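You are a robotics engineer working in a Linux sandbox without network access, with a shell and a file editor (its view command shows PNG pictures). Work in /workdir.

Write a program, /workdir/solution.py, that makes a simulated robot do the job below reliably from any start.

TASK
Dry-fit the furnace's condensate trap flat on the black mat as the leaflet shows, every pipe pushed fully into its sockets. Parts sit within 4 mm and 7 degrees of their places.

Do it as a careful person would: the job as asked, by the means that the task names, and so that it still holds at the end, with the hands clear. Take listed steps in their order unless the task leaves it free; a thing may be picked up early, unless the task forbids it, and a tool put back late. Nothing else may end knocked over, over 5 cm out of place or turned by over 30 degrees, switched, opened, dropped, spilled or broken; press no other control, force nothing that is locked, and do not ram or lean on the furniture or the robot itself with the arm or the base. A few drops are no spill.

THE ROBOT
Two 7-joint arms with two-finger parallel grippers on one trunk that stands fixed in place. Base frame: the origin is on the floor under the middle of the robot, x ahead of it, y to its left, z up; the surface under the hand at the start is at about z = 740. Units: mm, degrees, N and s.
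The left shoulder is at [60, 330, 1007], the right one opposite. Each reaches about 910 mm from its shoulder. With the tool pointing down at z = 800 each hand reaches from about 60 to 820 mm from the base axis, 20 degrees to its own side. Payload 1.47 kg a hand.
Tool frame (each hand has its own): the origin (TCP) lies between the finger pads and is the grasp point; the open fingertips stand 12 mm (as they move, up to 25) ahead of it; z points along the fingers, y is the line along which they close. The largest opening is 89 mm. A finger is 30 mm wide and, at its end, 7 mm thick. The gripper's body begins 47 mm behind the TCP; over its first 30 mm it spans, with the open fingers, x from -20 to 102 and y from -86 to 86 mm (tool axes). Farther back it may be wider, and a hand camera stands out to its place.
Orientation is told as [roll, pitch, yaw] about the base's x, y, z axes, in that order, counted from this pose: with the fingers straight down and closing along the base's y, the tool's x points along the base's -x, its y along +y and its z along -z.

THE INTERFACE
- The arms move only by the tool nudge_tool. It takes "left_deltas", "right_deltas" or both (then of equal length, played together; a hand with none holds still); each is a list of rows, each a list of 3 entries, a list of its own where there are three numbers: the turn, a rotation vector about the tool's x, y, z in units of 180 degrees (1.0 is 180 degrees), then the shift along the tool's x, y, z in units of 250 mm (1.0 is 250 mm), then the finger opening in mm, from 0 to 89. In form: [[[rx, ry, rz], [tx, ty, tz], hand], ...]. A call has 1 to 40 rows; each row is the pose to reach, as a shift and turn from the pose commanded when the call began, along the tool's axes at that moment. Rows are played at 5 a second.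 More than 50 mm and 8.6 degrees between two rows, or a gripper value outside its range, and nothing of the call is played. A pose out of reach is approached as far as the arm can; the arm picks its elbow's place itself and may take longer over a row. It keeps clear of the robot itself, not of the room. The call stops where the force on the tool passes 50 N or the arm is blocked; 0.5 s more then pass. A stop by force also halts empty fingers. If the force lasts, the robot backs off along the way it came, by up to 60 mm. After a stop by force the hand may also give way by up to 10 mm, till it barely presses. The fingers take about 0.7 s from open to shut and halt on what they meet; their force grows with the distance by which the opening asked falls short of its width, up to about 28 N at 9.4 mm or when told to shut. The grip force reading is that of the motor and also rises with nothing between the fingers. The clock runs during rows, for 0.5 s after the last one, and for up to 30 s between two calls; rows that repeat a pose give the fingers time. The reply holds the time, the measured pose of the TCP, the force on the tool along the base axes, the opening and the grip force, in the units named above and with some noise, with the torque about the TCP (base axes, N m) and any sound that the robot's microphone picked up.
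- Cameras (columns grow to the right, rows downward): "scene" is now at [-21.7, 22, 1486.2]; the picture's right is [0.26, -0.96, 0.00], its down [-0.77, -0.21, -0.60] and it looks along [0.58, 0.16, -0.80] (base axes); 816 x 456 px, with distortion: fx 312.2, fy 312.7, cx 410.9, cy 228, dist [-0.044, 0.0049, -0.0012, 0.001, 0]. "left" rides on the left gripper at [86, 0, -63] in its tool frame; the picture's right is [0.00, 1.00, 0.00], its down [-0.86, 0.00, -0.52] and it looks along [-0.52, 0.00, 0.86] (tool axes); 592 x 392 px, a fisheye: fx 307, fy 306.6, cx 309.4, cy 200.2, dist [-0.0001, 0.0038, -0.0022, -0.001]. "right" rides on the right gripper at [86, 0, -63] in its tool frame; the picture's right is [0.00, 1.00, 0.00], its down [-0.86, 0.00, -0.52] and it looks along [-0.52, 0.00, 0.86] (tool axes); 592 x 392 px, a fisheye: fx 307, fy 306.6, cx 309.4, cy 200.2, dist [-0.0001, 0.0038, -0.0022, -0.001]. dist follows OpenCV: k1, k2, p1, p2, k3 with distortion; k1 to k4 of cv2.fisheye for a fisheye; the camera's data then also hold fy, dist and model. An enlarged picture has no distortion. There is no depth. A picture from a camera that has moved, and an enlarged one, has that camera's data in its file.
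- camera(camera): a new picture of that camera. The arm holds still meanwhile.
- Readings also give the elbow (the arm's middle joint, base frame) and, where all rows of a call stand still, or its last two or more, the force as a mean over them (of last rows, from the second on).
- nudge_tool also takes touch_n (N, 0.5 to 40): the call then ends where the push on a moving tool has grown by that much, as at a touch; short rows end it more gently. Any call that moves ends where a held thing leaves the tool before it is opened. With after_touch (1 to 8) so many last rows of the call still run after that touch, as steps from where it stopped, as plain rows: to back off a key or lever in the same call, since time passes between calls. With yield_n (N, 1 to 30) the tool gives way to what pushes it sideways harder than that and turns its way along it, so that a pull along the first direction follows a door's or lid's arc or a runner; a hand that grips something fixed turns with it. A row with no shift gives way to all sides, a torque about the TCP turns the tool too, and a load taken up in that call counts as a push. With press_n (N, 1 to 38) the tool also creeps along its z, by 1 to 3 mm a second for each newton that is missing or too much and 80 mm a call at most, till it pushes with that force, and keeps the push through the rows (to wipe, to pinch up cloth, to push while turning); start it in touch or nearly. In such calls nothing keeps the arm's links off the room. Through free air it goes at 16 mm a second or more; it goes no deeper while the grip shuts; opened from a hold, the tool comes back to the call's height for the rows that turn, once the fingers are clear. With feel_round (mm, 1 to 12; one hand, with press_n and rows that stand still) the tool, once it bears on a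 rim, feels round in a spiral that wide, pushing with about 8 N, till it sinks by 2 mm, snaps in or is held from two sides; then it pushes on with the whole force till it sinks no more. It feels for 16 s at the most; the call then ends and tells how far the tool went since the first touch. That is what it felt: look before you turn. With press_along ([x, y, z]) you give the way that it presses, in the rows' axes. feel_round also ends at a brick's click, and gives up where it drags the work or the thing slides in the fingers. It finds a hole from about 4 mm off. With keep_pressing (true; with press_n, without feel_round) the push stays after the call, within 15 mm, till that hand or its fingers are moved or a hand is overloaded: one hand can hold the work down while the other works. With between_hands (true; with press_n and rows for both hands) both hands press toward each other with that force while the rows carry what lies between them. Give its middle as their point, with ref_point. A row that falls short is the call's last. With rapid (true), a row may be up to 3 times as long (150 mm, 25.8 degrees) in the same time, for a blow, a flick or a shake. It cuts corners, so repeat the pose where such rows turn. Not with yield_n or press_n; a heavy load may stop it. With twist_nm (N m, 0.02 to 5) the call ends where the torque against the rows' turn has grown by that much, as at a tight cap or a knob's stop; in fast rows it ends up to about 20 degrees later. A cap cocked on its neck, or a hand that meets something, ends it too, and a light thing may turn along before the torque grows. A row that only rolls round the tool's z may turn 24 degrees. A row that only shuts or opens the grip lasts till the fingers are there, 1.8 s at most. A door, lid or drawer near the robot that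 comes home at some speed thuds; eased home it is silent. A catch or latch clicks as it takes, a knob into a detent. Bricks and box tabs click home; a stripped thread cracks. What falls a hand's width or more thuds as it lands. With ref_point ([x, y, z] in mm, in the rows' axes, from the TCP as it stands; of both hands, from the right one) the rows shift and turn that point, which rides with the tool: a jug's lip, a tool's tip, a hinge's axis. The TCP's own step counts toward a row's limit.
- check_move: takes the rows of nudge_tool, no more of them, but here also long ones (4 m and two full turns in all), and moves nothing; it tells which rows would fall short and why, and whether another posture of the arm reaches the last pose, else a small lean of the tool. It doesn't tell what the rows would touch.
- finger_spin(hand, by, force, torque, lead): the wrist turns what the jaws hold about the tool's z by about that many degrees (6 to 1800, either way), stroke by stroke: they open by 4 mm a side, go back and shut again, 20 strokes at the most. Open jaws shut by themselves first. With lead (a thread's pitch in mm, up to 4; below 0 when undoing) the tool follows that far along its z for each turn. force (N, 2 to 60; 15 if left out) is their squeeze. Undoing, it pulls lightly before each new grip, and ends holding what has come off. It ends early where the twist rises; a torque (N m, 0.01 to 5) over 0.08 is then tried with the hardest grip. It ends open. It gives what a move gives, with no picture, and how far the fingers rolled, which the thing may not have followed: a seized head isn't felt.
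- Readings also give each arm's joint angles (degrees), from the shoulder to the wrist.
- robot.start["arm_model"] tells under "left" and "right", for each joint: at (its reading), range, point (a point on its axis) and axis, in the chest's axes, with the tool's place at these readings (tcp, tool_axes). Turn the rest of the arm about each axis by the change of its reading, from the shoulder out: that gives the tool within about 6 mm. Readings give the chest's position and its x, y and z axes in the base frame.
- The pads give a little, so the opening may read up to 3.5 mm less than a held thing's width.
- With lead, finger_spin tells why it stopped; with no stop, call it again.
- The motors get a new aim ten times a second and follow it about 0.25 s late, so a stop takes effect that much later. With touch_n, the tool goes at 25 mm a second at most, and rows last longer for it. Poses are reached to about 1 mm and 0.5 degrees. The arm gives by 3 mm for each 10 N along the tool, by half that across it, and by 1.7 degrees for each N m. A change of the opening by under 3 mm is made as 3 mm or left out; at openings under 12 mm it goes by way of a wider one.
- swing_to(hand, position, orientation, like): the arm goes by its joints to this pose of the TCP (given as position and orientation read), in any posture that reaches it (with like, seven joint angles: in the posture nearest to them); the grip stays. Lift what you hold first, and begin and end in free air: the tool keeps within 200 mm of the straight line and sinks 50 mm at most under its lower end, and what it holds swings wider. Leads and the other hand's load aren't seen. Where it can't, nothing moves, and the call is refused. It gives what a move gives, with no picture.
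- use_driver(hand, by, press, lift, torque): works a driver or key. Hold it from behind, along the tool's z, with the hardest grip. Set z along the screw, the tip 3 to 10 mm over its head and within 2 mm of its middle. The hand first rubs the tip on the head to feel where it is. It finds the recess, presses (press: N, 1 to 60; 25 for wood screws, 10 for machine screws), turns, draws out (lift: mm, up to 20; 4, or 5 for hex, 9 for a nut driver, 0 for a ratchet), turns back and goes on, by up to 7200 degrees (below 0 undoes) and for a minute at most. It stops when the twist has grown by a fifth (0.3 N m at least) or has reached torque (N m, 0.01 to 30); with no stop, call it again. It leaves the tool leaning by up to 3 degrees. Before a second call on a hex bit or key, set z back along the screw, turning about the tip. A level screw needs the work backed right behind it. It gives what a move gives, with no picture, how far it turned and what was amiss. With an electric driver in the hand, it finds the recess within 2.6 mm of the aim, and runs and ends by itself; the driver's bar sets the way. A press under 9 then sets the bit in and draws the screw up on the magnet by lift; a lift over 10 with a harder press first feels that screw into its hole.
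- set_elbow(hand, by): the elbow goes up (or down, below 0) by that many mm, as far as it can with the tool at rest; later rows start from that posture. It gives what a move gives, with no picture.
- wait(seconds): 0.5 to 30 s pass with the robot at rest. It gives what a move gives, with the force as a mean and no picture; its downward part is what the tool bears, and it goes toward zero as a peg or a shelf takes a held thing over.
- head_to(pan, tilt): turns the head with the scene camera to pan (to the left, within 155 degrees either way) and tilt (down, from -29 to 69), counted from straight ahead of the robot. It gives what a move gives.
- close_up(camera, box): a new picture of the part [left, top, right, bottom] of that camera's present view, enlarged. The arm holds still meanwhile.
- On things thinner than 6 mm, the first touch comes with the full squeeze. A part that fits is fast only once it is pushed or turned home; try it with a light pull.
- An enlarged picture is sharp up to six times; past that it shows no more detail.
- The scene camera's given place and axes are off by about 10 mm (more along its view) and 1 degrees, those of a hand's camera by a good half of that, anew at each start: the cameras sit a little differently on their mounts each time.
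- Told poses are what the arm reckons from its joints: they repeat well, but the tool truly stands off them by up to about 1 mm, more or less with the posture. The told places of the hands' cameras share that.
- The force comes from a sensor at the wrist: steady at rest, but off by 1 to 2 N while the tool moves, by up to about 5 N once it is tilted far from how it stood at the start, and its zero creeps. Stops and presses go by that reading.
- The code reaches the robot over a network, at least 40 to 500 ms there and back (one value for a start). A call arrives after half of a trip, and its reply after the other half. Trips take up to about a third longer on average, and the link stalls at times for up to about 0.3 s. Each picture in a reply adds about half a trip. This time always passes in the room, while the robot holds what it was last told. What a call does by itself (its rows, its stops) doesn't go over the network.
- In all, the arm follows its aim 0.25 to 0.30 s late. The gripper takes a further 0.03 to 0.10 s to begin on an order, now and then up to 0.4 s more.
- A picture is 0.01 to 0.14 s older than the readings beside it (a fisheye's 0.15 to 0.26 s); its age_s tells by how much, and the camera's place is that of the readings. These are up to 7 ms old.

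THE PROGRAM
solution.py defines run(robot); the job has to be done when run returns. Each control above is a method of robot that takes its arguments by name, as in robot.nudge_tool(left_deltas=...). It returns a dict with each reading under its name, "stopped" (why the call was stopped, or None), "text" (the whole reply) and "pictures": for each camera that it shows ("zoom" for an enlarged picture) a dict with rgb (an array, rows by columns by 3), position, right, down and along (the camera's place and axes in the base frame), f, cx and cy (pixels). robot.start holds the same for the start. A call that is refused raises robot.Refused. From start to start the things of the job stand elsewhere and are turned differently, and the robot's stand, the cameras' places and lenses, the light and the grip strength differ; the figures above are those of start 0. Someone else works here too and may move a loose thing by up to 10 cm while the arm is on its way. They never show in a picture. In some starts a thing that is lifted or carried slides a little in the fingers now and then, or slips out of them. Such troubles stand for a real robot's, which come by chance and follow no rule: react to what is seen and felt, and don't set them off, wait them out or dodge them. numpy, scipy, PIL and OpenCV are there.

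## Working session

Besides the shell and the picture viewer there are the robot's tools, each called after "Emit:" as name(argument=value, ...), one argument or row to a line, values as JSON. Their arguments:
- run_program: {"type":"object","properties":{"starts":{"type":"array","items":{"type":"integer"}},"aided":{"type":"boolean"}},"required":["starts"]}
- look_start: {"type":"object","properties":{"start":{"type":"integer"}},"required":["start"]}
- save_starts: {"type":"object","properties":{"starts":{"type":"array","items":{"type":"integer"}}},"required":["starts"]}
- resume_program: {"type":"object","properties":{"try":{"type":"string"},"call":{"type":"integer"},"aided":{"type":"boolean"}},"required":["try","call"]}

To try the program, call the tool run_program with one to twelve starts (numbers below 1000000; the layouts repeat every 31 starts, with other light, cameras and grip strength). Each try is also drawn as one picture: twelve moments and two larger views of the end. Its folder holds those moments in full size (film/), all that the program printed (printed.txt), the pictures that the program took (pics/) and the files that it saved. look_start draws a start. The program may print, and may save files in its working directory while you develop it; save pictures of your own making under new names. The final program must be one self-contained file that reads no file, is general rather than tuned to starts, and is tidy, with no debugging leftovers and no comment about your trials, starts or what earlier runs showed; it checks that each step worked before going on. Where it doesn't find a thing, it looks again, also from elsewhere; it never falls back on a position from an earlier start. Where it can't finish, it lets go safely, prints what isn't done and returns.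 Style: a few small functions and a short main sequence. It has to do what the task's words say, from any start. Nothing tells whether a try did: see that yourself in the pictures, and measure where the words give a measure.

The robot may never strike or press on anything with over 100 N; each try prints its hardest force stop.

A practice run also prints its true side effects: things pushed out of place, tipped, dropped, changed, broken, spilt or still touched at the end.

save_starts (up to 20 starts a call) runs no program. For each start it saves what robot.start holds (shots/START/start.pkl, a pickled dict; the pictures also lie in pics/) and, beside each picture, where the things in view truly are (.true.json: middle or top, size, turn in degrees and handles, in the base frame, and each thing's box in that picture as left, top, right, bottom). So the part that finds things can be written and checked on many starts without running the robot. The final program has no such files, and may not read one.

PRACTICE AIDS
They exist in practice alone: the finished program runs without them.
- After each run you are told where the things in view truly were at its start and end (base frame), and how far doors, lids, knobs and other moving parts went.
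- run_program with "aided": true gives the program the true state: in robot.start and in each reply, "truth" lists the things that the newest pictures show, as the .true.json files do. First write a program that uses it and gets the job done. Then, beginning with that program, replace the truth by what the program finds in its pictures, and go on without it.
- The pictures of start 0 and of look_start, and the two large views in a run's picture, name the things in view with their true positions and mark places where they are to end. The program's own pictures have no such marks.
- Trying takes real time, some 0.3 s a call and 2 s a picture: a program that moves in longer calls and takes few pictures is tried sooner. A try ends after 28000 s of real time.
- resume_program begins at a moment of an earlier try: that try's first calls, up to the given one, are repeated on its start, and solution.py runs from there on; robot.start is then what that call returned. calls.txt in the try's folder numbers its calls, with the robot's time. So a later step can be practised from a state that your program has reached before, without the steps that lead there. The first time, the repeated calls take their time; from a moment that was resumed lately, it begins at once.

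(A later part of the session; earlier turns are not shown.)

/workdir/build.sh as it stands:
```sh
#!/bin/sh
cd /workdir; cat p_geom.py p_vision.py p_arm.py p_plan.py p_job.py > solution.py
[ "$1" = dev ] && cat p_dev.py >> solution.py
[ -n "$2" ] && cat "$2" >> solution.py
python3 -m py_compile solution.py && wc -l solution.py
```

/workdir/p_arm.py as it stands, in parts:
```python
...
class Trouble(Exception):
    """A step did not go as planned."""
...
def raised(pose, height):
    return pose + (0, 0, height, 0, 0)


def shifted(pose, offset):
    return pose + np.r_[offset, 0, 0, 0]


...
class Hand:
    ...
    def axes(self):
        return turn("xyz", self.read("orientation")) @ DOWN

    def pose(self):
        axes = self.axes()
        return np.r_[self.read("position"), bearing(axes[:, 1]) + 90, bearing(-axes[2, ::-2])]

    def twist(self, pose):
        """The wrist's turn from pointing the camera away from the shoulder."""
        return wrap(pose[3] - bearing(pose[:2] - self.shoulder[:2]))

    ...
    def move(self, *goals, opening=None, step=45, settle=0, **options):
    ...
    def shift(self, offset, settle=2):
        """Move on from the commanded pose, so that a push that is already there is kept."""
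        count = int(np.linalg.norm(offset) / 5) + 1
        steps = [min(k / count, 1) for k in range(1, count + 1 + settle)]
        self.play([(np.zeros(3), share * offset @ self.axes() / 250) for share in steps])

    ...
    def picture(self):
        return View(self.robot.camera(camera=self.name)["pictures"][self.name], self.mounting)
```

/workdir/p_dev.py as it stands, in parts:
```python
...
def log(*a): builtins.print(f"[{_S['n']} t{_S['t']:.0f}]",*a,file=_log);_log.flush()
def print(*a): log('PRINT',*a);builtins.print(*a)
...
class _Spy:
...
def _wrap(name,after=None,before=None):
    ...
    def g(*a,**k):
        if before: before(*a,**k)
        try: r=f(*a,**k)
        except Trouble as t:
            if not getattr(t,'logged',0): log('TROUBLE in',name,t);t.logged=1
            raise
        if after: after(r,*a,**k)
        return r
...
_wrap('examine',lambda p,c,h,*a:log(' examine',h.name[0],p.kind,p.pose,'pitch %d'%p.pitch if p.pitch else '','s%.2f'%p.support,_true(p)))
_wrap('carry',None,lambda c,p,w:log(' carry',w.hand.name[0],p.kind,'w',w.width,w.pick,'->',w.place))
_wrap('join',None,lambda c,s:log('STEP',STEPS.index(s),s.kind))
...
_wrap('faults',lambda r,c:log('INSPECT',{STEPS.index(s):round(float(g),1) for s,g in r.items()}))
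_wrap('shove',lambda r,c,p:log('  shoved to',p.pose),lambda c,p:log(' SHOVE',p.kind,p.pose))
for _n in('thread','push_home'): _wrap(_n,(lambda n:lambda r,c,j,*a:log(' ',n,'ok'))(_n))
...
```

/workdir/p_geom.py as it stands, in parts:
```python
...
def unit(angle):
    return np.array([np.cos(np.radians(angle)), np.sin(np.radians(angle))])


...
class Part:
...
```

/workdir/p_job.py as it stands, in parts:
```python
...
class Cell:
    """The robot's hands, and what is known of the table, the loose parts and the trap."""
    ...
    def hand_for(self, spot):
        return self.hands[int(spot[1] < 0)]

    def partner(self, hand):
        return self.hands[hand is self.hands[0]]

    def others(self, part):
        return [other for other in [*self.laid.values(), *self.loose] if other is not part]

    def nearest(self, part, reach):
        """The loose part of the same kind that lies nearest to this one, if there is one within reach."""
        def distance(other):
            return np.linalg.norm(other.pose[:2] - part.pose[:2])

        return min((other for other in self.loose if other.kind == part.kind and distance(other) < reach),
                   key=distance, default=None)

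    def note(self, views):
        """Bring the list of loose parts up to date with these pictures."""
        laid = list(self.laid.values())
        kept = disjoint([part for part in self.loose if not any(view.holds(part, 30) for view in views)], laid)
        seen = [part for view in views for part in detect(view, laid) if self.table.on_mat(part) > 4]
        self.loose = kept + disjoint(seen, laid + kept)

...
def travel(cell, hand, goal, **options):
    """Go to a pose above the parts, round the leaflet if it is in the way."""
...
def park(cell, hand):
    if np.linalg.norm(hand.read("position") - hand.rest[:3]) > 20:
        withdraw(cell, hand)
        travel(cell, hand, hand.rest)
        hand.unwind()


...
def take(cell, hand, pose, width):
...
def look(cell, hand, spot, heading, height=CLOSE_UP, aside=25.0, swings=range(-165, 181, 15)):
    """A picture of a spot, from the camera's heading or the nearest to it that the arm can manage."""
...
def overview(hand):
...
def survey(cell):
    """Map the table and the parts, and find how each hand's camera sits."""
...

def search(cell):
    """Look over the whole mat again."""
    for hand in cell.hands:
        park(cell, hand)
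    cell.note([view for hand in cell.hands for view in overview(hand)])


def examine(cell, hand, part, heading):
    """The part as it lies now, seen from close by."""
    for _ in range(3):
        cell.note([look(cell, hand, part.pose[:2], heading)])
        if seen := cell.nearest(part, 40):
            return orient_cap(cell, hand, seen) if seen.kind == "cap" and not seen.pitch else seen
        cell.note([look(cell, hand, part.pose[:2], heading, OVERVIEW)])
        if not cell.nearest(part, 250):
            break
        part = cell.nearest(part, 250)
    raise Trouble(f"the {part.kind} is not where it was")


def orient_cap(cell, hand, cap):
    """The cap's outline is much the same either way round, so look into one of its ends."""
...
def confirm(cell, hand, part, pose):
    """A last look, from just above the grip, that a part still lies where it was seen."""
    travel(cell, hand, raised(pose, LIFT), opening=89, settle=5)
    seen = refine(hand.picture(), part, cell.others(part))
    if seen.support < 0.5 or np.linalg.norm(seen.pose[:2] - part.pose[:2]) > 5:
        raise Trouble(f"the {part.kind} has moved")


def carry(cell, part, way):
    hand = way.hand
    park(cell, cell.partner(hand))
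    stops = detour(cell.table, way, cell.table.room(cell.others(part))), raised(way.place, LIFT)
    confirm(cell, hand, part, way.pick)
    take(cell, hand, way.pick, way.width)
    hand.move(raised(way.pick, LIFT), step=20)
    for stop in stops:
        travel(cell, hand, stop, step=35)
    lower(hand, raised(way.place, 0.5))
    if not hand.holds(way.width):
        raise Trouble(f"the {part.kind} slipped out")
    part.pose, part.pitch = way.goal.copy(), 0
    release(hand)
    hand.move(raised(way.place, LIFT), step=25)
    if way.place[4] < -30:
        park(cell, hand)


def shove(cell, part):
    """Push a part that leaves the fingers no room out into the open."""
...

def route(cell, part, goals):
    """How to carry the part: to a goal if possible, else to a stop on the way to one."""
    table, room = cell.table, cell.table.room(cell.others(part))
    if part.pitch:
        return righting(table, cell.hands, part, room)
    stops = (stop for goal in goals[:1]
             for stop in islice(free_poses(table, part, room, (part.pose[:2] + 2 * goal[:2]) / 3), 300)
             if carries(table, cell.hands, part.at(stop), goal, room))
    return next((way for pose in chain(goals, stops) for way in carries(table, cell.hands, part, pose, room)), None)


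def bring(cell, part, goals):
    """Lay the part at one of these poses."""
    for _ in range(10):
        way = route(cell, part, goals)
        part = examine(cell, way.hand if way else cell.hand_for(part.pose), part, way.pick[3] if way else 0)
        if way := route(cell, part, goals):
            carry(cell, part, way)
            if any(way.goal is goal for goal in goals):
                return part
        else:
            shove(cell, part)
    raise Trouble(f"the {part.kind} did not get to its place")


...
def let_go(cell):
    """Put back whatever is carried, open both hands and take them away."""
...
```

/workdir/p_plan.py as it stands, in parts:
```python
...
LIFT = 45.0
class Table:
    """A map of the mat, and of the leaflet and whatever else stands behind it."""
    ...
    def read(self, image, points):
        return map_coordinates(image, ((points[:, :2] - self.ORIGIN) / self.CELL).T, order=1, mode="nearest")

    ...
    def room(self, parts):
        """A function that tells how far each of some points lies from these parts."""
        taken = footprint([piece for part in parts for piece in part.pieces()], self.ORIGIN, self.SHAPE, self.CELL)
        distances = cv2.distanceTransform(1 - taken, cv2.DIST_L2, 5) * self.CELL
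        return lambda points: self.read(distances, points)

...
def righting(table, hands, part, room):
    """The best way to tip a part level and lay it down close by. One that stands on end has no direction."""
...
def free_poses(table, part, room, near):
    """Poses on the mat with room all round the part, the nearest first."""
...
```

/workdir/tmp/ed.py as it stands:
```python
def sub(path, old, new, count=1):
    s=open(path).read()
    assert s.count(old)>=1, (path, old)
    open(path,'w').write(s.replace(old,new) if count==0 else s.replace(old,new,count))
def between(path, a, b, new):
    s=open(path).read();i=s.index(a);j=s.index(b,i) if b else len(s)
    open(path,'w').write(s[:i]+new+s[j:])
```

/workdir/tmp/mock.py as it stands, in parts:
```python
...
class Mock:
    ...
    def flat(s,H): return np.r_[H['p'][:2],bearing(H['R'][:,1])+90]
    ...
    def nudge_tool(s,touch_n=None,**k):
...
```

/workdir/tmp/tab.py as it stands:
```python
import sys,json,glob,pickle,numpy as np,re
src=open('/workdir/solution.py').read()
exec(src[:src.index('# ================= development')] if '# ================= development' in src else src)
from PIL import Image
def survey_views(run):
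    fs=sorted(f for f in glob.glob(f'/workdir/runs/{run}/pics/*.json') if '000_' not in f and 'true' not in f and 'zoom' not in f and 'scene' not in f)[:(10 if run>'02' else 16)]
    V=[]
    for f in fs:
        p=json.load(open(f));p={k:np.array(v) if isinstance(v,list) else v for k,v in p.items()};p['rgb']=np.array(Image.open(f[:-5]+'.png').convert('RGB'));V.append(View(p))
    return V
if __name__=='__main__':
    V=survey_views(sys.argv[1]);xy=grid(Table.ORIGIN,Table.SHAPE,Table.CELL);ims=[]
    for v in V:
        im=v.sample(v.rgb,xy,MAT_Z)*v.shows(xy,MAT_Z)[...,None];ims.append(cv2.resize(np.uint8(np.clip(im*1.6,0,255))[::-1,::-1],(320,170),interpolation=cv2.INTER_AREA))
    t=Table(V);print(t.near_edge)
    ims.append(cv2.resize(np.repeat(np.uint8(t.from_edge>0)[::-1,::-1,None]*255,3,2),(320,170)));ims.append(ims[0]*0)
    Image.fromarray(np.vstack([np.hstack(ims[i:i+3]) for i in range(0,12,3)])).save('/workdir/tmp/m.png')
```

```bash
cd /workdir && cat > tmp/e4.py <<'E'
import sys;sys.path.insert(0,'/workdir/tmp')
from ed import *
between('p_job.py','def search(','def examine(','')
sub('p_job.py','''        if seen := cell.nearest(part, 40):
            return orient_cap(cell, hand, seen) if seen.kind == "cap" and not seen.pitch else seen
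''','''        if seen := cell.nearest(part, 40):
            if seen.pitch:
                raise Trouble(f"the {part.kind} does not lie flat")
            return orient_cap(cell, hand, seen) if part.kind == "cap" else seen
''')
sub('p_job.py','''    if part.pitch:
        return righting(table, cell.hands, part, room)
''','')
sub('p_job.py','''    """Lay the part at one of these poses."""
    for _ in range(10):''','''    """Lay the part at one of these poses."""
    for _ in range(5):''')
sub('p_job.py','''    if way.place[4] < -30:
        park(cell, hand)
''','')
sub('p_job.py','''def route(cell,''','''def level(cell, spot):
    """Look closely at a spot, and lay flat the part that is tipped up there."""
    for _ in range(6):
        cell.note([look(cell, cell.hand_for(spot), spot, 0)])
        part = next((part for part in cell.loose if part.pitch and np.linalg.norm(part.pose[:2] - spot) < 60), None)
        if not part:
            return
        if way := righting(cell.table, cell.hands, part, cell.table.room(cell.others(part))):
            carry(cell, part, way)
            park(cell, way.hand)
        else:
            shove(cell, part)
        spot = part.pose[:2]


def search(cell):
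    """Look over the whole mat again, and see that every loose part lies flat."""
    for hand in cell.hands:
        park(cell, hand)
    cell.note([view for hand in cell.hands for view in overview(hand)])
    for spot in [part.pose[:2] for part in cell.loose if part.pitch]:
        level(cell, spot)


def route(cell,''')
sub('p_dev.py',"_wrap('shove'","""_wrap('level',lambda r,c,s:log('  levelled',[(p.kind,p.pitch) for p in c.loose if p.pitch]),lambda c,s:log(' LEVEL',s))
_wrap('shove'""")
sub('p_dev.py',"log(' carry',w.hand.name[0],p.kind,'w',w.width,","log(' carry',w.hand.name[0],p.kind,'pitch %d'%p.pitch if p.pitch else '','w %.0f'%w.width,")
E
python tmp/e4.py; cat > tmp/x4.py <<'E'

def _truth(kind,spot):
    T=[t for t in _S['last'] or [] if kind.split()[0] in t['name'] and kind.split()[-1] in t['name']]
    t=min(T,key=lambda t:np.hypot(*(t['centre'][:2]-spot)),default=None)
    return t and (t['centre'][2],t['tilt'])
_release=release
def release(hand):
    if _S.get('peek'):
        hand.picture();a=_truth(_S['peek'],hand.pose()[:2]);o=hand.read('opening');f=hand.read('wrist_force')[2];_release(hand);hand.shift(np.zeros(3),settle=3);hand.picture()
        log('PEEK',_S['peek'],'lean %.0f'%hand.pose()[4],'open',o,'Fz',f,'held',a,'free',_truth(_S['peek'],hand.pose()[:2]))
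    else: _release(hand)
_carry=carry
def carry(cell,part,way):
    _S['peek']=part.kind if part.pitch else None
    try: _carry(cell,part,way)
    finally: _S['peek']=None
def run(robot):
    robot=_Spy(robot);cell=Cell(robot);rng=np.random.default_rng(int(robot.start['left_position'][0]*10))
    globals()['orient_cap']=lambda c,h,cap:cap
    try:
        survey(cell)
        for kind in ['barb','cap','elbow','barb','elbow','cap','barb','adapter','elbow','barb','cap','elbow','barb','adapter','barb']:
            try:
                C=[p for p in cell.loose if p.kind==kind]
                if not C: log('MISSING',kind);search(cell);continue
                part=C[0];room=cell.table.room(cell.others(part))
                near=np.array([cell.table.near_edge+rng.uniform(120,250),rng.uniform(-300,200)])
                goals=[g+(0,0,rng.uniform(-60,60)) for g in islice(free_poses(cell.table,part,room,near),200) if room(g[None])[0]>60 and cell.table.read(cell.table.from_edge,g[None])[0]>100][:20]
                way=route(cell,part,goals)
                part=examine(cell,way.hand if way else cell.hand_for(part.pose),part,way.pick[3] if way else 0)
                way=route(cell,part,goals)
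                if not way: shove(cell,part);continue
                hand=way.hand
                park(cell,cell.partner(hand));confirm(cell,hand,part,way.pick);take(cell,hand,way.pick,way.width);hand.move(raised(way.pick,LIFT),step=20)
                d=unit(rng.uniform(0,360))*rng.uniform(8,25)
                if kind in('elbow','adapter'): way.place[4]=rng.choice([-40,-25,20])
                travel(cell,hand,shifted(raised(way.place,LIFT),-3*d),step=35)
                ax=hand.axes();rows=[[[0.,0.,0.],list(map(float,np.r_[d*k,0]@ax/250)),float(hand.opening if k<2 else way.width+2)] for k in range(1,6)]
                hand.opening=way.width+2;hand.readings.update(robot.nudge_tool(**{hand.name+'_deltas':rows}))
                part.pose=way.goal.copy()
                if way.place[4]<-30: park(cell,hand)
                cell.note([look(cell,hand,part.pose[:2],0,270)])
                log('DROP',kind,_truth(kind,part.pose[:2]),[(p.kind,p.pitch,round(p.support,2)) for p in cell.loose if np.hypot(*(p.pose[:2]-part.pose[:2]))<70])
                if len(cell.loose)<14: search(cell)
                for spot in [p.pose[:2] for p in cell.loose if p.pitch]:
                    level(cell,spot);log('RESULT',kind,_truth(kind,spot))
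            except Trouble as e:
                log('EXP trouble',e)
                with suppress(Trouble): let_go(cell);search(cell)
        let_go(cell)
    except Exception: log(traceback.format_exc())
    finally: pickle.dump(_S['views'],open('views.pkl','wb'));log('END')
E
./build.sh dev && cat > tmp/rt.py <<'E'
import sys,time
sys.path.insert(0,'/workdir/tmp')
from tab import *
V=survey_views('026_start4');t=Table(V);H=[Hand(None,{},n) for n in('left','right')];np.set_printoptions(precision=1,suppress=True)
rng=np.random.default_rng(0)
for k,p in(('cap',90),('adapter',-90),('barb',20),('barb',-90),('elbow',-61)):
    n=0;t0=time.time()
    for i in range(8):
        part=Part(k,np.array([rng.uniform(400,700),rng.uniform(-400,300),rng.uniform(0,360)]),pitch=p);w=righting(t,H,part,t.room([Part('cap',np.array([900,700,0.]))]))
        n+=w is not None
        if w and i<2: print(k,p,part.pose,w.hand.name,'%.0f %.0f'%(w.cost,w.width),w.pick,w.place,'twist %.0f %.0f'%(w.hand.twist(w.pick),w.hand.twist(w.place)))
    print(k,p,n,'of 8',(time.time()-t0)/8)
E
OMP_NUM_THREADS=1 python tmp/rt.py
```

```text
1541 solution.py
cap 90 [ 591.1 -211.1   14.8] right 44 33 [ 585.2 -207.7  770.6  149.8   20. ] [ 596.4 -264.7  771.5  104.8  -50. ] twist 137 98
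cap 90 [405.  169.3 328.6] left 38 33 [398.4 167.7 770.6 553.6  20. ] [420.4 212.9 771.5 598.6 -50. ] twist -141 -103
cap 90 8 of 8 0.7522524893283844
adapter -90 [ 584.6 -131.4  359. ] right 44 33 [ 579.9 -126.6  770.6  854.    20. ] [ 573.  -140.9  772.4  854.   -50. ] twist 113 114
adapter -90 [694.3  79.9 234.2] left 49 33 [693.2  86.6 770.6 459.2  20. ] [643.6  37.7 772.4 414.2 -50. ] twist 120 81
adapter -90 8 of 8 0.7592678666114807
barb 20 [425.2 182.9 283.4] left -9 33 [426.1 179.  770.6 283.4  20. ] [442.5 170.  768.2 283.4   0. ] twist -54 -54
barb 20 [471.8 213.5  21.1] left -7 33 [475.5 215.  770.6  21.1  20. ] [442.5 230.  768.2  21.1   0. ] twist 37 36
barb 20 8 of 8 0.20403435826301575
barb -90 [532.1 268.2 180. ] left 42 33 [532.1 275.  770.6 450.   20. ] [532.5 274.8 772.4 450.  -50. ] twist 97 97
barb -90 [527.6  34.1 358.2] left 44 33 [522.6  29.5 770.6 583.2  20. ] [513.5  30.4 772.4 583.2 -50. ] twist -104 -103
barb -90 8 of 8 0.790604442358017
elbow -61 [444.6 280.8 320.4] right 43 74 [440.5 280.5 763.7 545.4  20. ] [418.6 254.9 765.7 500.4 -41. ] twist 127 82
elbow -61 [646.7 -64.   83.7] right 39 74 [649.3 -67.2 763.7 308.7  20. ] [647.5 -63.8 765.7 308.7 -41. ] twist -75 -76
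elbow -61 8 of 8 0.10807719826698303
```

```bash
cd /workdir && ./build.sh dev tmp/x4.py
```

```text
1593 solution.py
```

Emit:
run_program(
  starts=[2,4,10,14,6,15],
  aided=true,
)

```text
start 2: the program ran to its end; ended at 1711 s after 637 calls; force stops 0; side effects: none; picture: runs/027_start2/film.png
truly, at the start (base frame, mm): grey trap tee middle [514.0, -33.0, 757.0], turned -14.0 degrees; long drain pipe middle [459.0, 397.0, 753.0], turned -84.0 degrees; trap elbow middle [474.0, -154.0, 757.0], turned -118.0 degrees; short drain pipe middle [608.0, 244.0, 753.0], turned -105.0 degrees; trap elbow middle [606.0, -473.0, 757.0], turned 42.0 degrees; medium drain pipe middle [442.0, 347.0, 753.0], turned -87.0 degrees; white trap tee middle [606.0, -161.0, 757.0], turned -180.0 degrees; medium drain pipe middle [510.0, 154.0, 753.0], turned -104.0 degrees; short drain pipe middle [503.0, 238.0, 753.0], turned -99.0 degrees; hose barb middle [583.0, -387.0, 757.0], turned -56.0 degrees; short drain pipe middle [670.0, 354.0, 753.0], turned -98.0 degrees; cleanout cap middle [589.0, -308.0, 757.0], turned -104.0 degrees; short drain pipe middle [749.0, 222.0, 753.0], turned 7.0 degrees; threaded adapter middle [516.0, -255.0, 757.0], turned -94.0 degrees
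truly, at the end (base frame, mm): grey trap tee middle [514.0, -33.0, 757.0], turned -14.0 degrees; long drain pipe middle [459.0, 397.0, 753.0], turned -84.0 degrees; trap elbow middle [624.0, -273.0, 762.0], turned -95.0 degrees; short drain pipe middle [608.0, 244.0, 753.0], turned -105.0 degrees; trap elbow middle [577.0, 31.0, 757.0], turned 49.0 degrees; medium drain pipe middle [442.0, 347.0, 753.0], turned -87.0 degrees; white trap tee middle [606.0, -161.0, 757.0], turned -180.0 degrees; medium drain pipe middle [510.0, 154.0, 753.0], turned -104.0 degrees; short drain pipe middle [503.0, 238.0, 753.0], turned -99.0 degrees; hose barb middle [512.0, 80.0, 756.0], turned -142.0 degrees; short drain pipe middle [670.0, 354.0, 753.0], turned -98.0 degrees; cleanout cap middle [559.0, -172.0, 757.0], turned 19.0 degrees; short drain pipe middle [749.0, 222.0, 753.0], turned 7.0 degrees; threaded adapter middle [448.0, -119.0, 757.0], turned -140.0 degrees

start 4: the program ran to its end; ended at 1256 s after 508 calls; force stops 0; side effects: none; picture: runs/027_start4/film.png
truly, at the start (base frame, mm): grey trap tee middle [737.0, -203.0, 757.0], turned 149.0 degrees; long drain pipe middle [412.0, 459.0, 753.0], turned -93.0 degrees; trap elbow middle [694.0, -33.0, 757.0], turned -100.0 degrees; short drain pipe middle [574.0, 338.0, 753.0], turned -97.0 degrees; trap elbow middle [525.0, -138.0, 757.0], turned 97.0 degrees; medium drain pipe middle [492.0, 402.0, 753.0], turned -103.0 degrees; white trap tee middle [593.0, 101.0, 757.0], turned 74.0 degrees; medium drain pipe middle [571.0, 263.0, 753.0], turned -63.0 degrees; short drain pipe middle [610.0, 394.0, 753.0], turned -108.0 degrees; hose barb middle [442.0, -297.0, 757.0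], turned -108.0 degrees; short drain pipe middle [708.0, 481.0, 753.0], turned -108.0 degrees; cleanout cap middle [612.0, -159.0, 757.0], turned -89.0 degrees; short drain pipe middle [662.0, 311.0, 753.0], turned 12.0 degrees; threaded adapter middle [522.0, -209.0, 757.0], turned -118.0 degrees
truly, at the end (base frame, mm): grey trap tee middle [737.0, -203.0, 757.0], turned 149.0 degrees; long drain pipe middle [412.0, 459.0, 753.0], turned -93.0 degrees; trap elbow middle [452.0, -314.0, 759.0], turned -134.0 degrees; short drain pipe middle [574.0, 338.0, 753.0], turned -97.0 degrees; trap elbow middle [603.0, -64.0, 761.0], turned 119.0 degrees; medium drain pipe middle [492.0, 402.0, 753.0], turned -103.0 degrees; white trap tee middle [593.0, 101.0, 757.0], turned 74.0 degrees; medium drain pipe middle [571.0, 263.0, 753.0], turned -63.0 degrees; short drain pipe middle [610.0, 394.0, 753.0], turned -108.0 degrees; hose barb middle [510.0, -184.0, 756.0], turned 41.0 degrees; short drain pipe middle [708.0, 481.0, 753.0], turned -108.0 degrees; cleanout cap middle [514.0, 181.0, 757.0], turned 140.0 degrees; short drain pipe middle [662.0, 311.0, 753.0], turned 12.0 degrees; threaded adapter middle [577.0, -290.0, 757.0], turned -42.0 degrees

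start 10: the program ran to its end; ended at 1542 s after 681 calls; force stops 0; side effects: none; picture: runs/027_start10/film.png
truly, at the start (base frame, mm): grey trap tee middle [391.0, -100.0, 757.0], turned -76.0 degrees; long drain pipe middle [504.0, 359.0, 753.0], turned -77.0 degrees; trap elbow middle [583.0, -227.0, 757.0], turned -15.0 degrees; short drain pipe middle [606.0, 67.0, 753.0], turned -88.0 degrees; trap elbow middle [446.0, -244.0, 757.0], turned -146.0 degrees; medium drain pipe middle [404.0, 236.0, 753.0], turned -89.0 degrees; white trap tee middle [495.0, -65.0, 757.0], turned 77.0 degrees; medium drain pipe middle [435.0, 91.0, 753.0], turned -92.0 degrees; short drain pipe middle [607.0, 259.0, 753.0], turned -55.0 degrees; hose barb middle [454.0, -393.0, 757.0], turned -89.0 degrees; short drain pipe middle [508.0, 203.0, 753.0], turned -118.0 degrees; cleanout cap middle [639.0, -296.0, 757.0], turned -68.0 degrees; short drain pipe middle [643.0, 178.0, 753.0], turned 2.0 degrees; threaded adapter middle [740.0, -388.0, 757.0], turned -112.0 degrees
truly, at the end (base frame, mm): grey trap tee middle [391.0, -100.0, 757.0], turned -76.0 degrees; long drain pipe middle [504.0, 359.0, 753.0], turned -77.0 degrees; trap elbow middle [484.0, -154.0, 757.0], turned -131.0 degrees; short drain pipe middle [606.0, 67.0, 753.0], turned -88.0 degrees; trap elbow middle [647.0, -73.0, 757.0], turned 154.0 degrees; medium drain pipe middle [404.0, 236.0, 753.0], turned -89.0 degrees; white trap tee middle [495.0, -65.0, 757.0], turned 77.0 degrees; medium drain pipe middle [435.0, 91.0, 753.0], turned -92.0 degrees; short drain pipe middle [607.0, 259.0, 753.0], turned -55.0 degrees; hose barb middle [589.0, -197.0, 757.0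], turned -27.0 degrees; short drain pipe middle [508.0, 203.0, 753.0], turned -118.0 degrees; cleanout cap middle [479.0, -346.0, 757.0], turned -3.0 degrees; short drain pipe middle [643.0, 178.0, 753.0], turned 2.0 degrees; threaded adapter middle [668.0, 70.0, 757.0], turned -2.0 degrees

start 14: the program ran to its end; ended at 1316 s after 576 calls; force stops 0; side effects: none; picture: runs/027_start14/film.png
truly, at the start (base frame, mm): grey trap tee middle [587.0, 56.0, 757.0], turned -96.0 degrees; long drain pipe middle [417.0, 380.0, 753.0], turned -93.0 degrees; trap elbow middle [478.0, 83.0, 757.0], turned 140.0 degrees; short drain pipe middle [499.0, 165.0, 753.0], turned -104.0 degrees; trap elbow middle [602.0, -146.0, 757.0], turned 103.0 degrees; medium drain pipe middle [422.0, 298.0, 753.0], turned -91.0 degrees; white trap tee middle [594.0, -28.0, 757.0], turned 114.0 degrees; medium drain pipe middle [360.0, 233.0, 753.0], turned -112.0 degrees; short drain pipe middle [558.0, 273.0, 753.0], turned -79.0 degrees; hose barb middle [449.0, -328.0, 757.0], turned -54.0 degrees; short drain pipe middle [609.0, 411.0, 753.0], turned -89.0 degrees; cleanout cap middle [526.0, -162.0, 757.0], turned -54.0 degrees; short drain pipe middle [614.0, 173.0, 753.0], turned 7.0 degrees; threaded adapter middle [539.0, -260.0, 757.0], turned -91.0 degrees
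truly, at the end (base frame, mm): grey trap tee middle [587.0, 56.0, 757.0], turned -96.0 degrees; long drain pipe middle [417.0, 380.0, 753.0], turned -93.0 degrees; trap elbow middle [457.0, -106.0, 757.0], turned 94.0 degrees; short drain pipe middle [499.0, 165.0, 753.0], turned -104.0 degrees; trap elbow middle [491.0, -22.0, 762.0], turned 55.0 degrees; medium drain pipe middle [422.0, 298.0, 753.0], turned -91.0 degrees; white trap tee middle [594.0, -28.0, 757.0], turned 114.0 degrees; medium drain pipe middle [360.0, 233.0, 753.0], turned -112.0 degrees; short drain pipe middle [558.0, 273.0, 753.0], turned -79.0 degrees; hose barb middle [419.0, -282.0, 757.0], turned 99.0 degrees; short drain pipe middle [609.0, 411.0, 753.0], turned -89.0 degrees; cleanout cap middle [472.0, -171.0, 757.0], turned -112.0 degrees; short drain pipe middle [614.0, 173.0, 753.0], turned 7.0 degrees; threaded adapter middle [514.0, 73.0, 757.0], turned -131.0 degrees

start 6: the program ran to its end; ended at 1497 s after 591 calls; force stops 0; side effects: none; picture: runs/027_start6/film.png
truly, at the start (base frame, mm): grey trap tee middle [606.0, 114.0, 757.0], turned -166.0 degrees; long drain pipe middle [502.0, 404.0, 753.0], turned -85.0 degrees; trap elbow middle [434.0, -71.0, 757.0], turned -51.0 degrees; short drain pipe middle [637.0, 192.0, 753.0], turned -98.0 degrees; trap elbow middle [695.0, -199.0, 757.0], turned -49.0 degrees; medium drain pipe middle [457.0, 319.0, 753.0], turned -85.0 degrees; white trap tee middle [454.0, 68.0, 757.0], turned -133.0 degrees; medium drain pipe middle [465.0, 257.0, 753.0], turned -103.0 degrees; short drain pipe middle [592.0, 292.0, 753.0], turned -66.0 degrees; hose barb middle [605.0, -357.0, 757.0],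 turned -84.0 degrees; short drain pipe middle [672.0, 321.0, 753.0], turned -87.0 degrees; cleanout cap middle [537.0, -146.0, 757.0], turned -73.0 degrees; short drain pipe middle [715.0, 227.0, 753.0], turned -4.0 degrees; threaded adapter middle [580.0, -245.0, 757.0], turned -60.0 degrees
truly, at the end (base frame, mm): grey trap tee middle [606.0, 114.0, 757.0], turned -166.0 degrees; long drain pipe middle [502.0, 404.0, 753.0], turned -85.0 degrees; trap elbow middle [434.0, -71.0, 757.0], turned -51.0 degrees; short drain pipe middle [637.0, 192.0, 753.0], turned -98.0 degrees; trap elbow middle [602.0, -201.0, 762.0], turned 154.0 degrees; medium drain pipe middle [457.0, 319.0, 753.0], turned -85.0 degrees; white trap tee middle [454.0, 68.0, 757.0], turned -133.0 degrees; medium drain pipe middle [465.0, 257.0, 753.0], turned -103.0 degrees; short drain pipe middle [592.0, 292.0, 753.0], turned -66.0 degrees; hose barb middle [406.0, -249.0, 756.0], turned -76.0 degrees; short drain pipe middle [672.0, 321.0, 753.0], turned -87.0 degrees; cleanout cap middle [480.0, -274.0, 757.0], turned 0.0 degrees; short drain pipe middle [715.0, 227.0, 753.0], turned -4.0 degrees; threaded adapter middle [567.0, 219.0, 757.0], turned 89.0 degrees

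start 15: the program ran to its end; ended at 2268 s after 855 calls; force stops 0; side effects: none; picture: runs/027_start15/film.png
truly, at the start (base frame, mm): grey trap tee middle [492.0, 213.0, 757.0], turned 115.0 degrees; long drain pipe middle [516.0, 530.0, 753.0], turned -96.0 degrees; trap elbow middle [513.0, -97.0, 757.0], turned -4.0 degrees; short drain pipe middle [631.0, 248.0, 753.0], turned -91.0 degrees; trap elbow middle [459.0, -262.0, 757.0], turned -106.0 degrees; medium drain pipe middle [475.0, 444.0, 753.0], turned -55.0 degrees; white trap tee middle [470.0, 5.0, 757.0], turned 71.0 degrees; medium drain pipe middle [487.0, 319.0, 753.0], turned -93.0 degrees; short drain pipe middle [619.0, 326.0, 753.0], turned -63.0 degrees; hose barb middle [556.0, -333.0, 757.0], turned -98.0 degrees; short drain pipe middle [583.0, 463.0, 753.0], turned -90.0 degrees; cleanout cap middle [636.0, -99.0, 757.0], turned -129.0 degrees; short drain pipe middle [769.0, 344.0, 753.0], turned 17.0 degrees; threaded adapter middle [612.0, -297.0, 757.0], turned -86.0 degrees
truly, at the end (base frame, mm): grey trap tee middle [491.0, 214.0, 757.0], turned 114.0 degrees; long drain pipe middle [516.0, 530.0, 753.0], turned -96.0 degrees; trap elbow middle [505.0, -61.0, 757.0], turned -70.0 degrees; short drain pipe middle [631.0, 248.0, 753.0], turned -91.0 degrees; trap elbow middle [465.0, 150.0, 762.0], turned -143.0 degrees; medium drain pipe middle [475.0, 444.0, 753.0], turned -55.0 degrees; white trap tee middle [432.0, 88.0, 757.0], turned 164.0 degrees; medium drain pipe middle [487.0, 319.0, 753.0], turned -93.0 degrees; short drain pipe middle [619.0, 326.0, 753.0], turned -63.0 degrees; hose barb middle [591.0, 119.0, 757.0], turned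 28.0 degrees; short drain pipe middle [583.0, 463.0, 753.0], turned -90.0 degrees; cleanout cap middle [668.0, -16.0, 752.0], turned 75.0 degrees; short drain pipe middle [769.0, 344.0, 753.0], turned 17.0 degrees; threaded adapter middle [539.0, -138.0, 757.0], turned 26.0 degrees
```

```bash
cd /workdir && for s in 2 4 6 10 14 15; do echo == $s; grep "DROP\|PEEK\|SHOVE\|EXP\|RESULT\|MISSING\|Error" runs/027_start$s/log.txt | grep -v "DROP.*(757.0, \(0\|90\|91\|180\))" | sed 's/np.float64//g; s/\.0\b//g; s/ t[0-9]*\]/]/' | tr -d "'" | cut -c1-110 | head -34; done
```

```text
== 2
[52] DROP barb (756, 70) [(barb, 20, (0.92))]
[67] PEEK barb lean -0 open 33.2 Fz -0.3 held (757, 91) free (756, 70)
[88] PEEK barb lean -0 open 32.8 Fz 2.4 held (757, 92) free (756, 70)
[110] PEEK barb lean -0 open 32.8 Fz -0.4 held (758, 92) free (756, 70)
[128] PEEK barb lean -0 open 32.8 Fz -0.2 held (757, 92) free (757, 85)
[132] RESULT barb (757, 85)
[170] DROP barb (756, 70) [(barb, 20, (0.95))]
[191] PEEK barb lean -0 open 32.8 Fz 0.3 held (757, 92) free (756, 70)
[212] PEEK barb lean -0 open 32.8 Fz 2.7 held (757, 91) free (757, 90)
[217] RESULT barb (757, 90)
[255] DROP barb (756, 70) [(barb, 20, (0.99))]
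[257]  SHOVE barb [470.9 117.9 292. ]
[269] EXP trouble the barb has moved
[317] EXP trouble the barb has moved
[349] EXP trouble the elbow has moved
[378] EXP trouble the barb does not lie flat
[425] EXP trouble the barb has moved
[469] DROP elbow (762, 90) [(adapter, -90, (0.67))]
[474] EXP trouble the barb has moved
[506] EXP trouble the barb does not lie flat
[577] EXP trouble the barb has moved
[608] EXP trouble the barb does not lie flat
== 4
[52] DROP barb (756, 70) [(barb, 20, (0.99))]
[69] PEEK barb lean -0 open 32.7 Fz 0.2 held (757, 91) free (757, 83)
[73] RESULT barb (757, 83)
[87] DROP cap (752, 0) [(adapter, -90, (0.99))]
[107] PEEK cap lean -50 open 33.7 Fz 6.6 held (759, 70) free (757, 90)
[112] RESULT cap (757, 90)
[157] DROP elbow (759, 31) [(elbow, 0, (0.74))]
[188] DROP barb (756, 70) [(barb, 20, (0.95))]
[203] PEEK barb lean -0 open 33.3 Fz 1 held (757, 91) free (757, 90)
[207] RESULT barb (757, 90)
[233] DROP elbow (761, 119) [(elbow, -61, (0.96))]
[238] EXP trouble the elbow has moved
[283] DROP barb (756, 70) [(barb, 20, (0.95))]
[288] EXP trouble the elbow has moved
[337] EXP trouble the elbow has moved
[370] EXP trouble the elbow is not where it was
[401] EXP trouble the barb does not lie flat
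[448] EXP trouble the elbow has moved
[479] EXP trouble the barb does not lie flat
== 6
[64] DROP cap (752, 0) [(cap, 90, (0.93))]
[82] PEEK cap lean -50 open 34 Fz 3.8 held (759, 70) free (757, 90)
[86] RESULT cap (757, 90)
[162] DROP barb (756, 70) [(barb, 20, (1))]
[179] PEEK barb lean -0 open 33.5 Fz 0.2 held (758, 90) free (757, 90)
[184] RESULT barb (757, 90)
[226] DROP barb (756, 70) [(barb, 20, (0.97))]
[241] PEEK barb lean -0 open 33.2 Fz 0.4 held (758, 91) free (756, 70)
[248] EXP trouble the barb has moved
[288] DROP cap (752, 180) [(cap, 90, (0.84))]
[292] EXP trouble the barb has moved
[334] PEEK cap lean -50 open 34 Fz 6.2 held (760, 110) free (752, 0)
[358] PEEK cap lean -50 open 33.5 Fz -0.8 held (760, 70) free (752, 0)
[379] PEEK cap lean -50 open 34 Fz -0.8 held (760, 70) free (752, 0)
[398] PEEK cap lean -50 open 34 Fz -0.9 held (759, 70) free (757, 90)
[420] DROP elbow (762, 90) []
[458] PEEK barb lean -0 open 32.8 Fz 1.7 held (757, 92) free (756, 70)
[464] EXP trouble the barb has moved
[493] EXP trouble the barb does not lie flat
[533] EXP trouble the adapter is not where it was
[562] EXP trouble the barb does not lie flat
== 10
[52] DROP barb (756, 70) [(barb, 20, (0.94))]
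[67] PEEK barb lean -0 open 32.8 Fz 0.4 held (757, 91) free (756, 70)
[77] EXP trouble the right hand was stopped: stopped in row 3 (right hand): the held thing left the tool; the 
[120] PEEK barb lean 0 open 33.1 Fz 0.2 held (758, 92) free (756, 70)
[138] PEEK barb lean -0 open 33.9 Fz 0.3 held (757, 89) free (757, 90)
[155] DROP cap (752, 180) [(cap, 90, (1))]
[159] EXP trouble the adapter has moved
[202] PEEK cap lean -50 open 33.9 Fz 9.9 held (760, 110) free (752, 0)
[224] PEEK cap lean -50 open 33.5 Fz 0.4 held (760, 70) free (757, 90)
[253] DROP barb (756, 70) [(barb, 20, (0.95))]
[273] PEEK barb lean -0 open 32.8 Fz 0 held (758, 92) free (756, 70)
[292] PEEK barb lean 0 open 32.8 Fz 0.2 held (758, 92) free (756, 70)
[314] PEEK barb lean -0 open 33.9 Fz 9 held (757, 88) free (757, 90)
[319] RESULT barb (757, 90)
[333] DROP elbow (761, 61) [(elbow, -61, (0.96))]
[351] PEEK elbow lean -41 open 74.1 Fz 3 held (757, 0) free (757, 0)
[355] RESULT elbow (757, 0)
[382] DROP barb (756, 70) [(barb, 20, (0.97))]
[399] PEEK barb lean -1 open 33.5 Fz 0.3 held (757, 91) free (756, 70)
[421] PEEK barb lean -0 open 33.1 Fz -0.1 held (759, 90) free (756, 70)
[443] PEEK barb lean -0 open 32.8 Fz 0.2 held (757, 92) free (756, 70)
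[463] PEEK barb lean 0 open 33.1 Fz 0.1 held (757, 91) free (756, 70)
[482] PEEK barb lean -0 open 32.8 Fz 1.3 held (757, 92) free (756, 70)
[501] PEEK barb lean -0 open 32.8 Fz 0 held (757, 91) free (757, 84)
[503] RESULT barb (757, 84)
[552] DROP cap (752, 0) [(adapter, -90, (1))]
[561] EXP trouble the right hand was stopped: stopped in row 5 (right hand): the held thing left the tool; the
[601] PEEK cap lean -50 open 33.9 Fz 2.1 held (759, 70) free (757, 90)
[632] DROP barb (756, 70) [(barb, 20, (0.97))]
[650] PEEK barb lean 0 open 33.5 Fz 0.4 held (757, 90) free (757, 90)
[655] RESULT barb (757, 90)
== 14
[52] DROP barb (756, 70) [(barb, 20, (0.86))]
[70] PEEK barb lean 0 open 34 Fz -0.4 held (758, 89) free (757, 90)
[74] RESULT barb (757, 90)
[86] EXP trouble the right hand was stopped: stopped in row 6 (right hand): the held thing left the tool; the 
[130] PEEK adapter lean -50 open 34 Fz -0.7 held (757, 90) free (757, 90)
[164] DROP barb (756, 70) [(barb, 20, (0.92))]
[179] PEEK barb lean 0 open 33.6 Fz -0.3 held (757, 91) free (757, 90)
[184] RESULT barb (757, 90)
[224] DROP barb (756, 70) [(barb, 20, (0.95))]
[242] PEEK barb lean -0 open 34 Fz -0.3 held (757, 90) free (757, 90)
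[246] RESULT barb (757, 90)
[275] DROP elbow (762, 90) []
[313] DROP barb (757, 86) [(barb, 0, (0.96))]
[331] EXP trouble the adapter has moved
[373] EXP trouble the adapter has moved
[410] DROP barb (756, 70) [(barb, 20, (0.93))]
[456] PEEK barb lean 0 open 33.2 Fz -0.3 held (757, 92) free (756, 70)
[474] PEEK barb lean -0 open 33.6 Fz -0.2 held (757, 91) free (757, 90)
[494] EXP trouble the adapter has moved
[534] DROP barb (756, 70) [(barb, 20, (0.95))]
[552] PEEK barb lean -0 open 32.9 Fz -0.3 held (757, 91) free (756, 70)
[570] PEEK barb lean -0 open 33.6 Fz -0.5 held (757, 90) free (757, 90)
[575] RESULT barb (757, 90)
== 15
[43] EXP trouble the barb has moved
[82] DROP cap (752, 0) [(cap, 90, (0.89))]
[104] PEEK cap lean -50 open 34 Fz 1.3 held (760, 70) free (752, 0)
[117] EXP trouble the left hand was stopped: stopped in row 3 (left hand): the held thing left the tool; the c
[161] PEEK cap lean -50 open 34 Fz 4.9 held (759, 70) free (757, 90)
[193] DROP barb (756, 70) [(barb, 20, (0.97))]
[211] PEEK barb lean 0 open 33.7 Fz 0 held (757, 91) free (757, 90)
[215] RESULT barb (757, 90)
[230] DROP elbow (762, 90) [(white tee, 0, (0.95)), (adapter, -90, (0.73)), (adapter, -90, (0.66))]
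[236] EXP trouble the adapter has moved
[271] DROP cap (752, 0) [(cap, 90, (1))]
[299] EXP trouble the adapter has moved
[339] DROP barb (756, 70) [(barb, 20, (0.97))]
[345] EXP trouble the adapter has moved
[402] PEEK barb lean 0 open 34 Fz 0.9 held (757, 90) free (757, 90)
[406] RESULT adapter (757, 90)
[410] EXP trouble the adapter has moved
[456] EXP trouble the adapter has moved
[525] EXP trouble the adapter has moved
[560] EXP trouble the cap is not where it was
[603] EXP trouble the adapter has moved
[642] DROP barb (756, 70) [(barb, 20, (0.96))]
[682] PEEK barb lean -0 open 32.6 Fz -0.2 held (757, 91) free (757, 90)
[691] EXP trouble the adapter has moved
[734] EXP trouble the adapter has moved
[776] DROP barb (756, 70) [(barb, 20, (0.99))]
[818] PEEK barb lean -0 open 33.7 Fz -0.1 held (757, 91) free (757, 90)
[827] EXP trouble the adapter has moved
```

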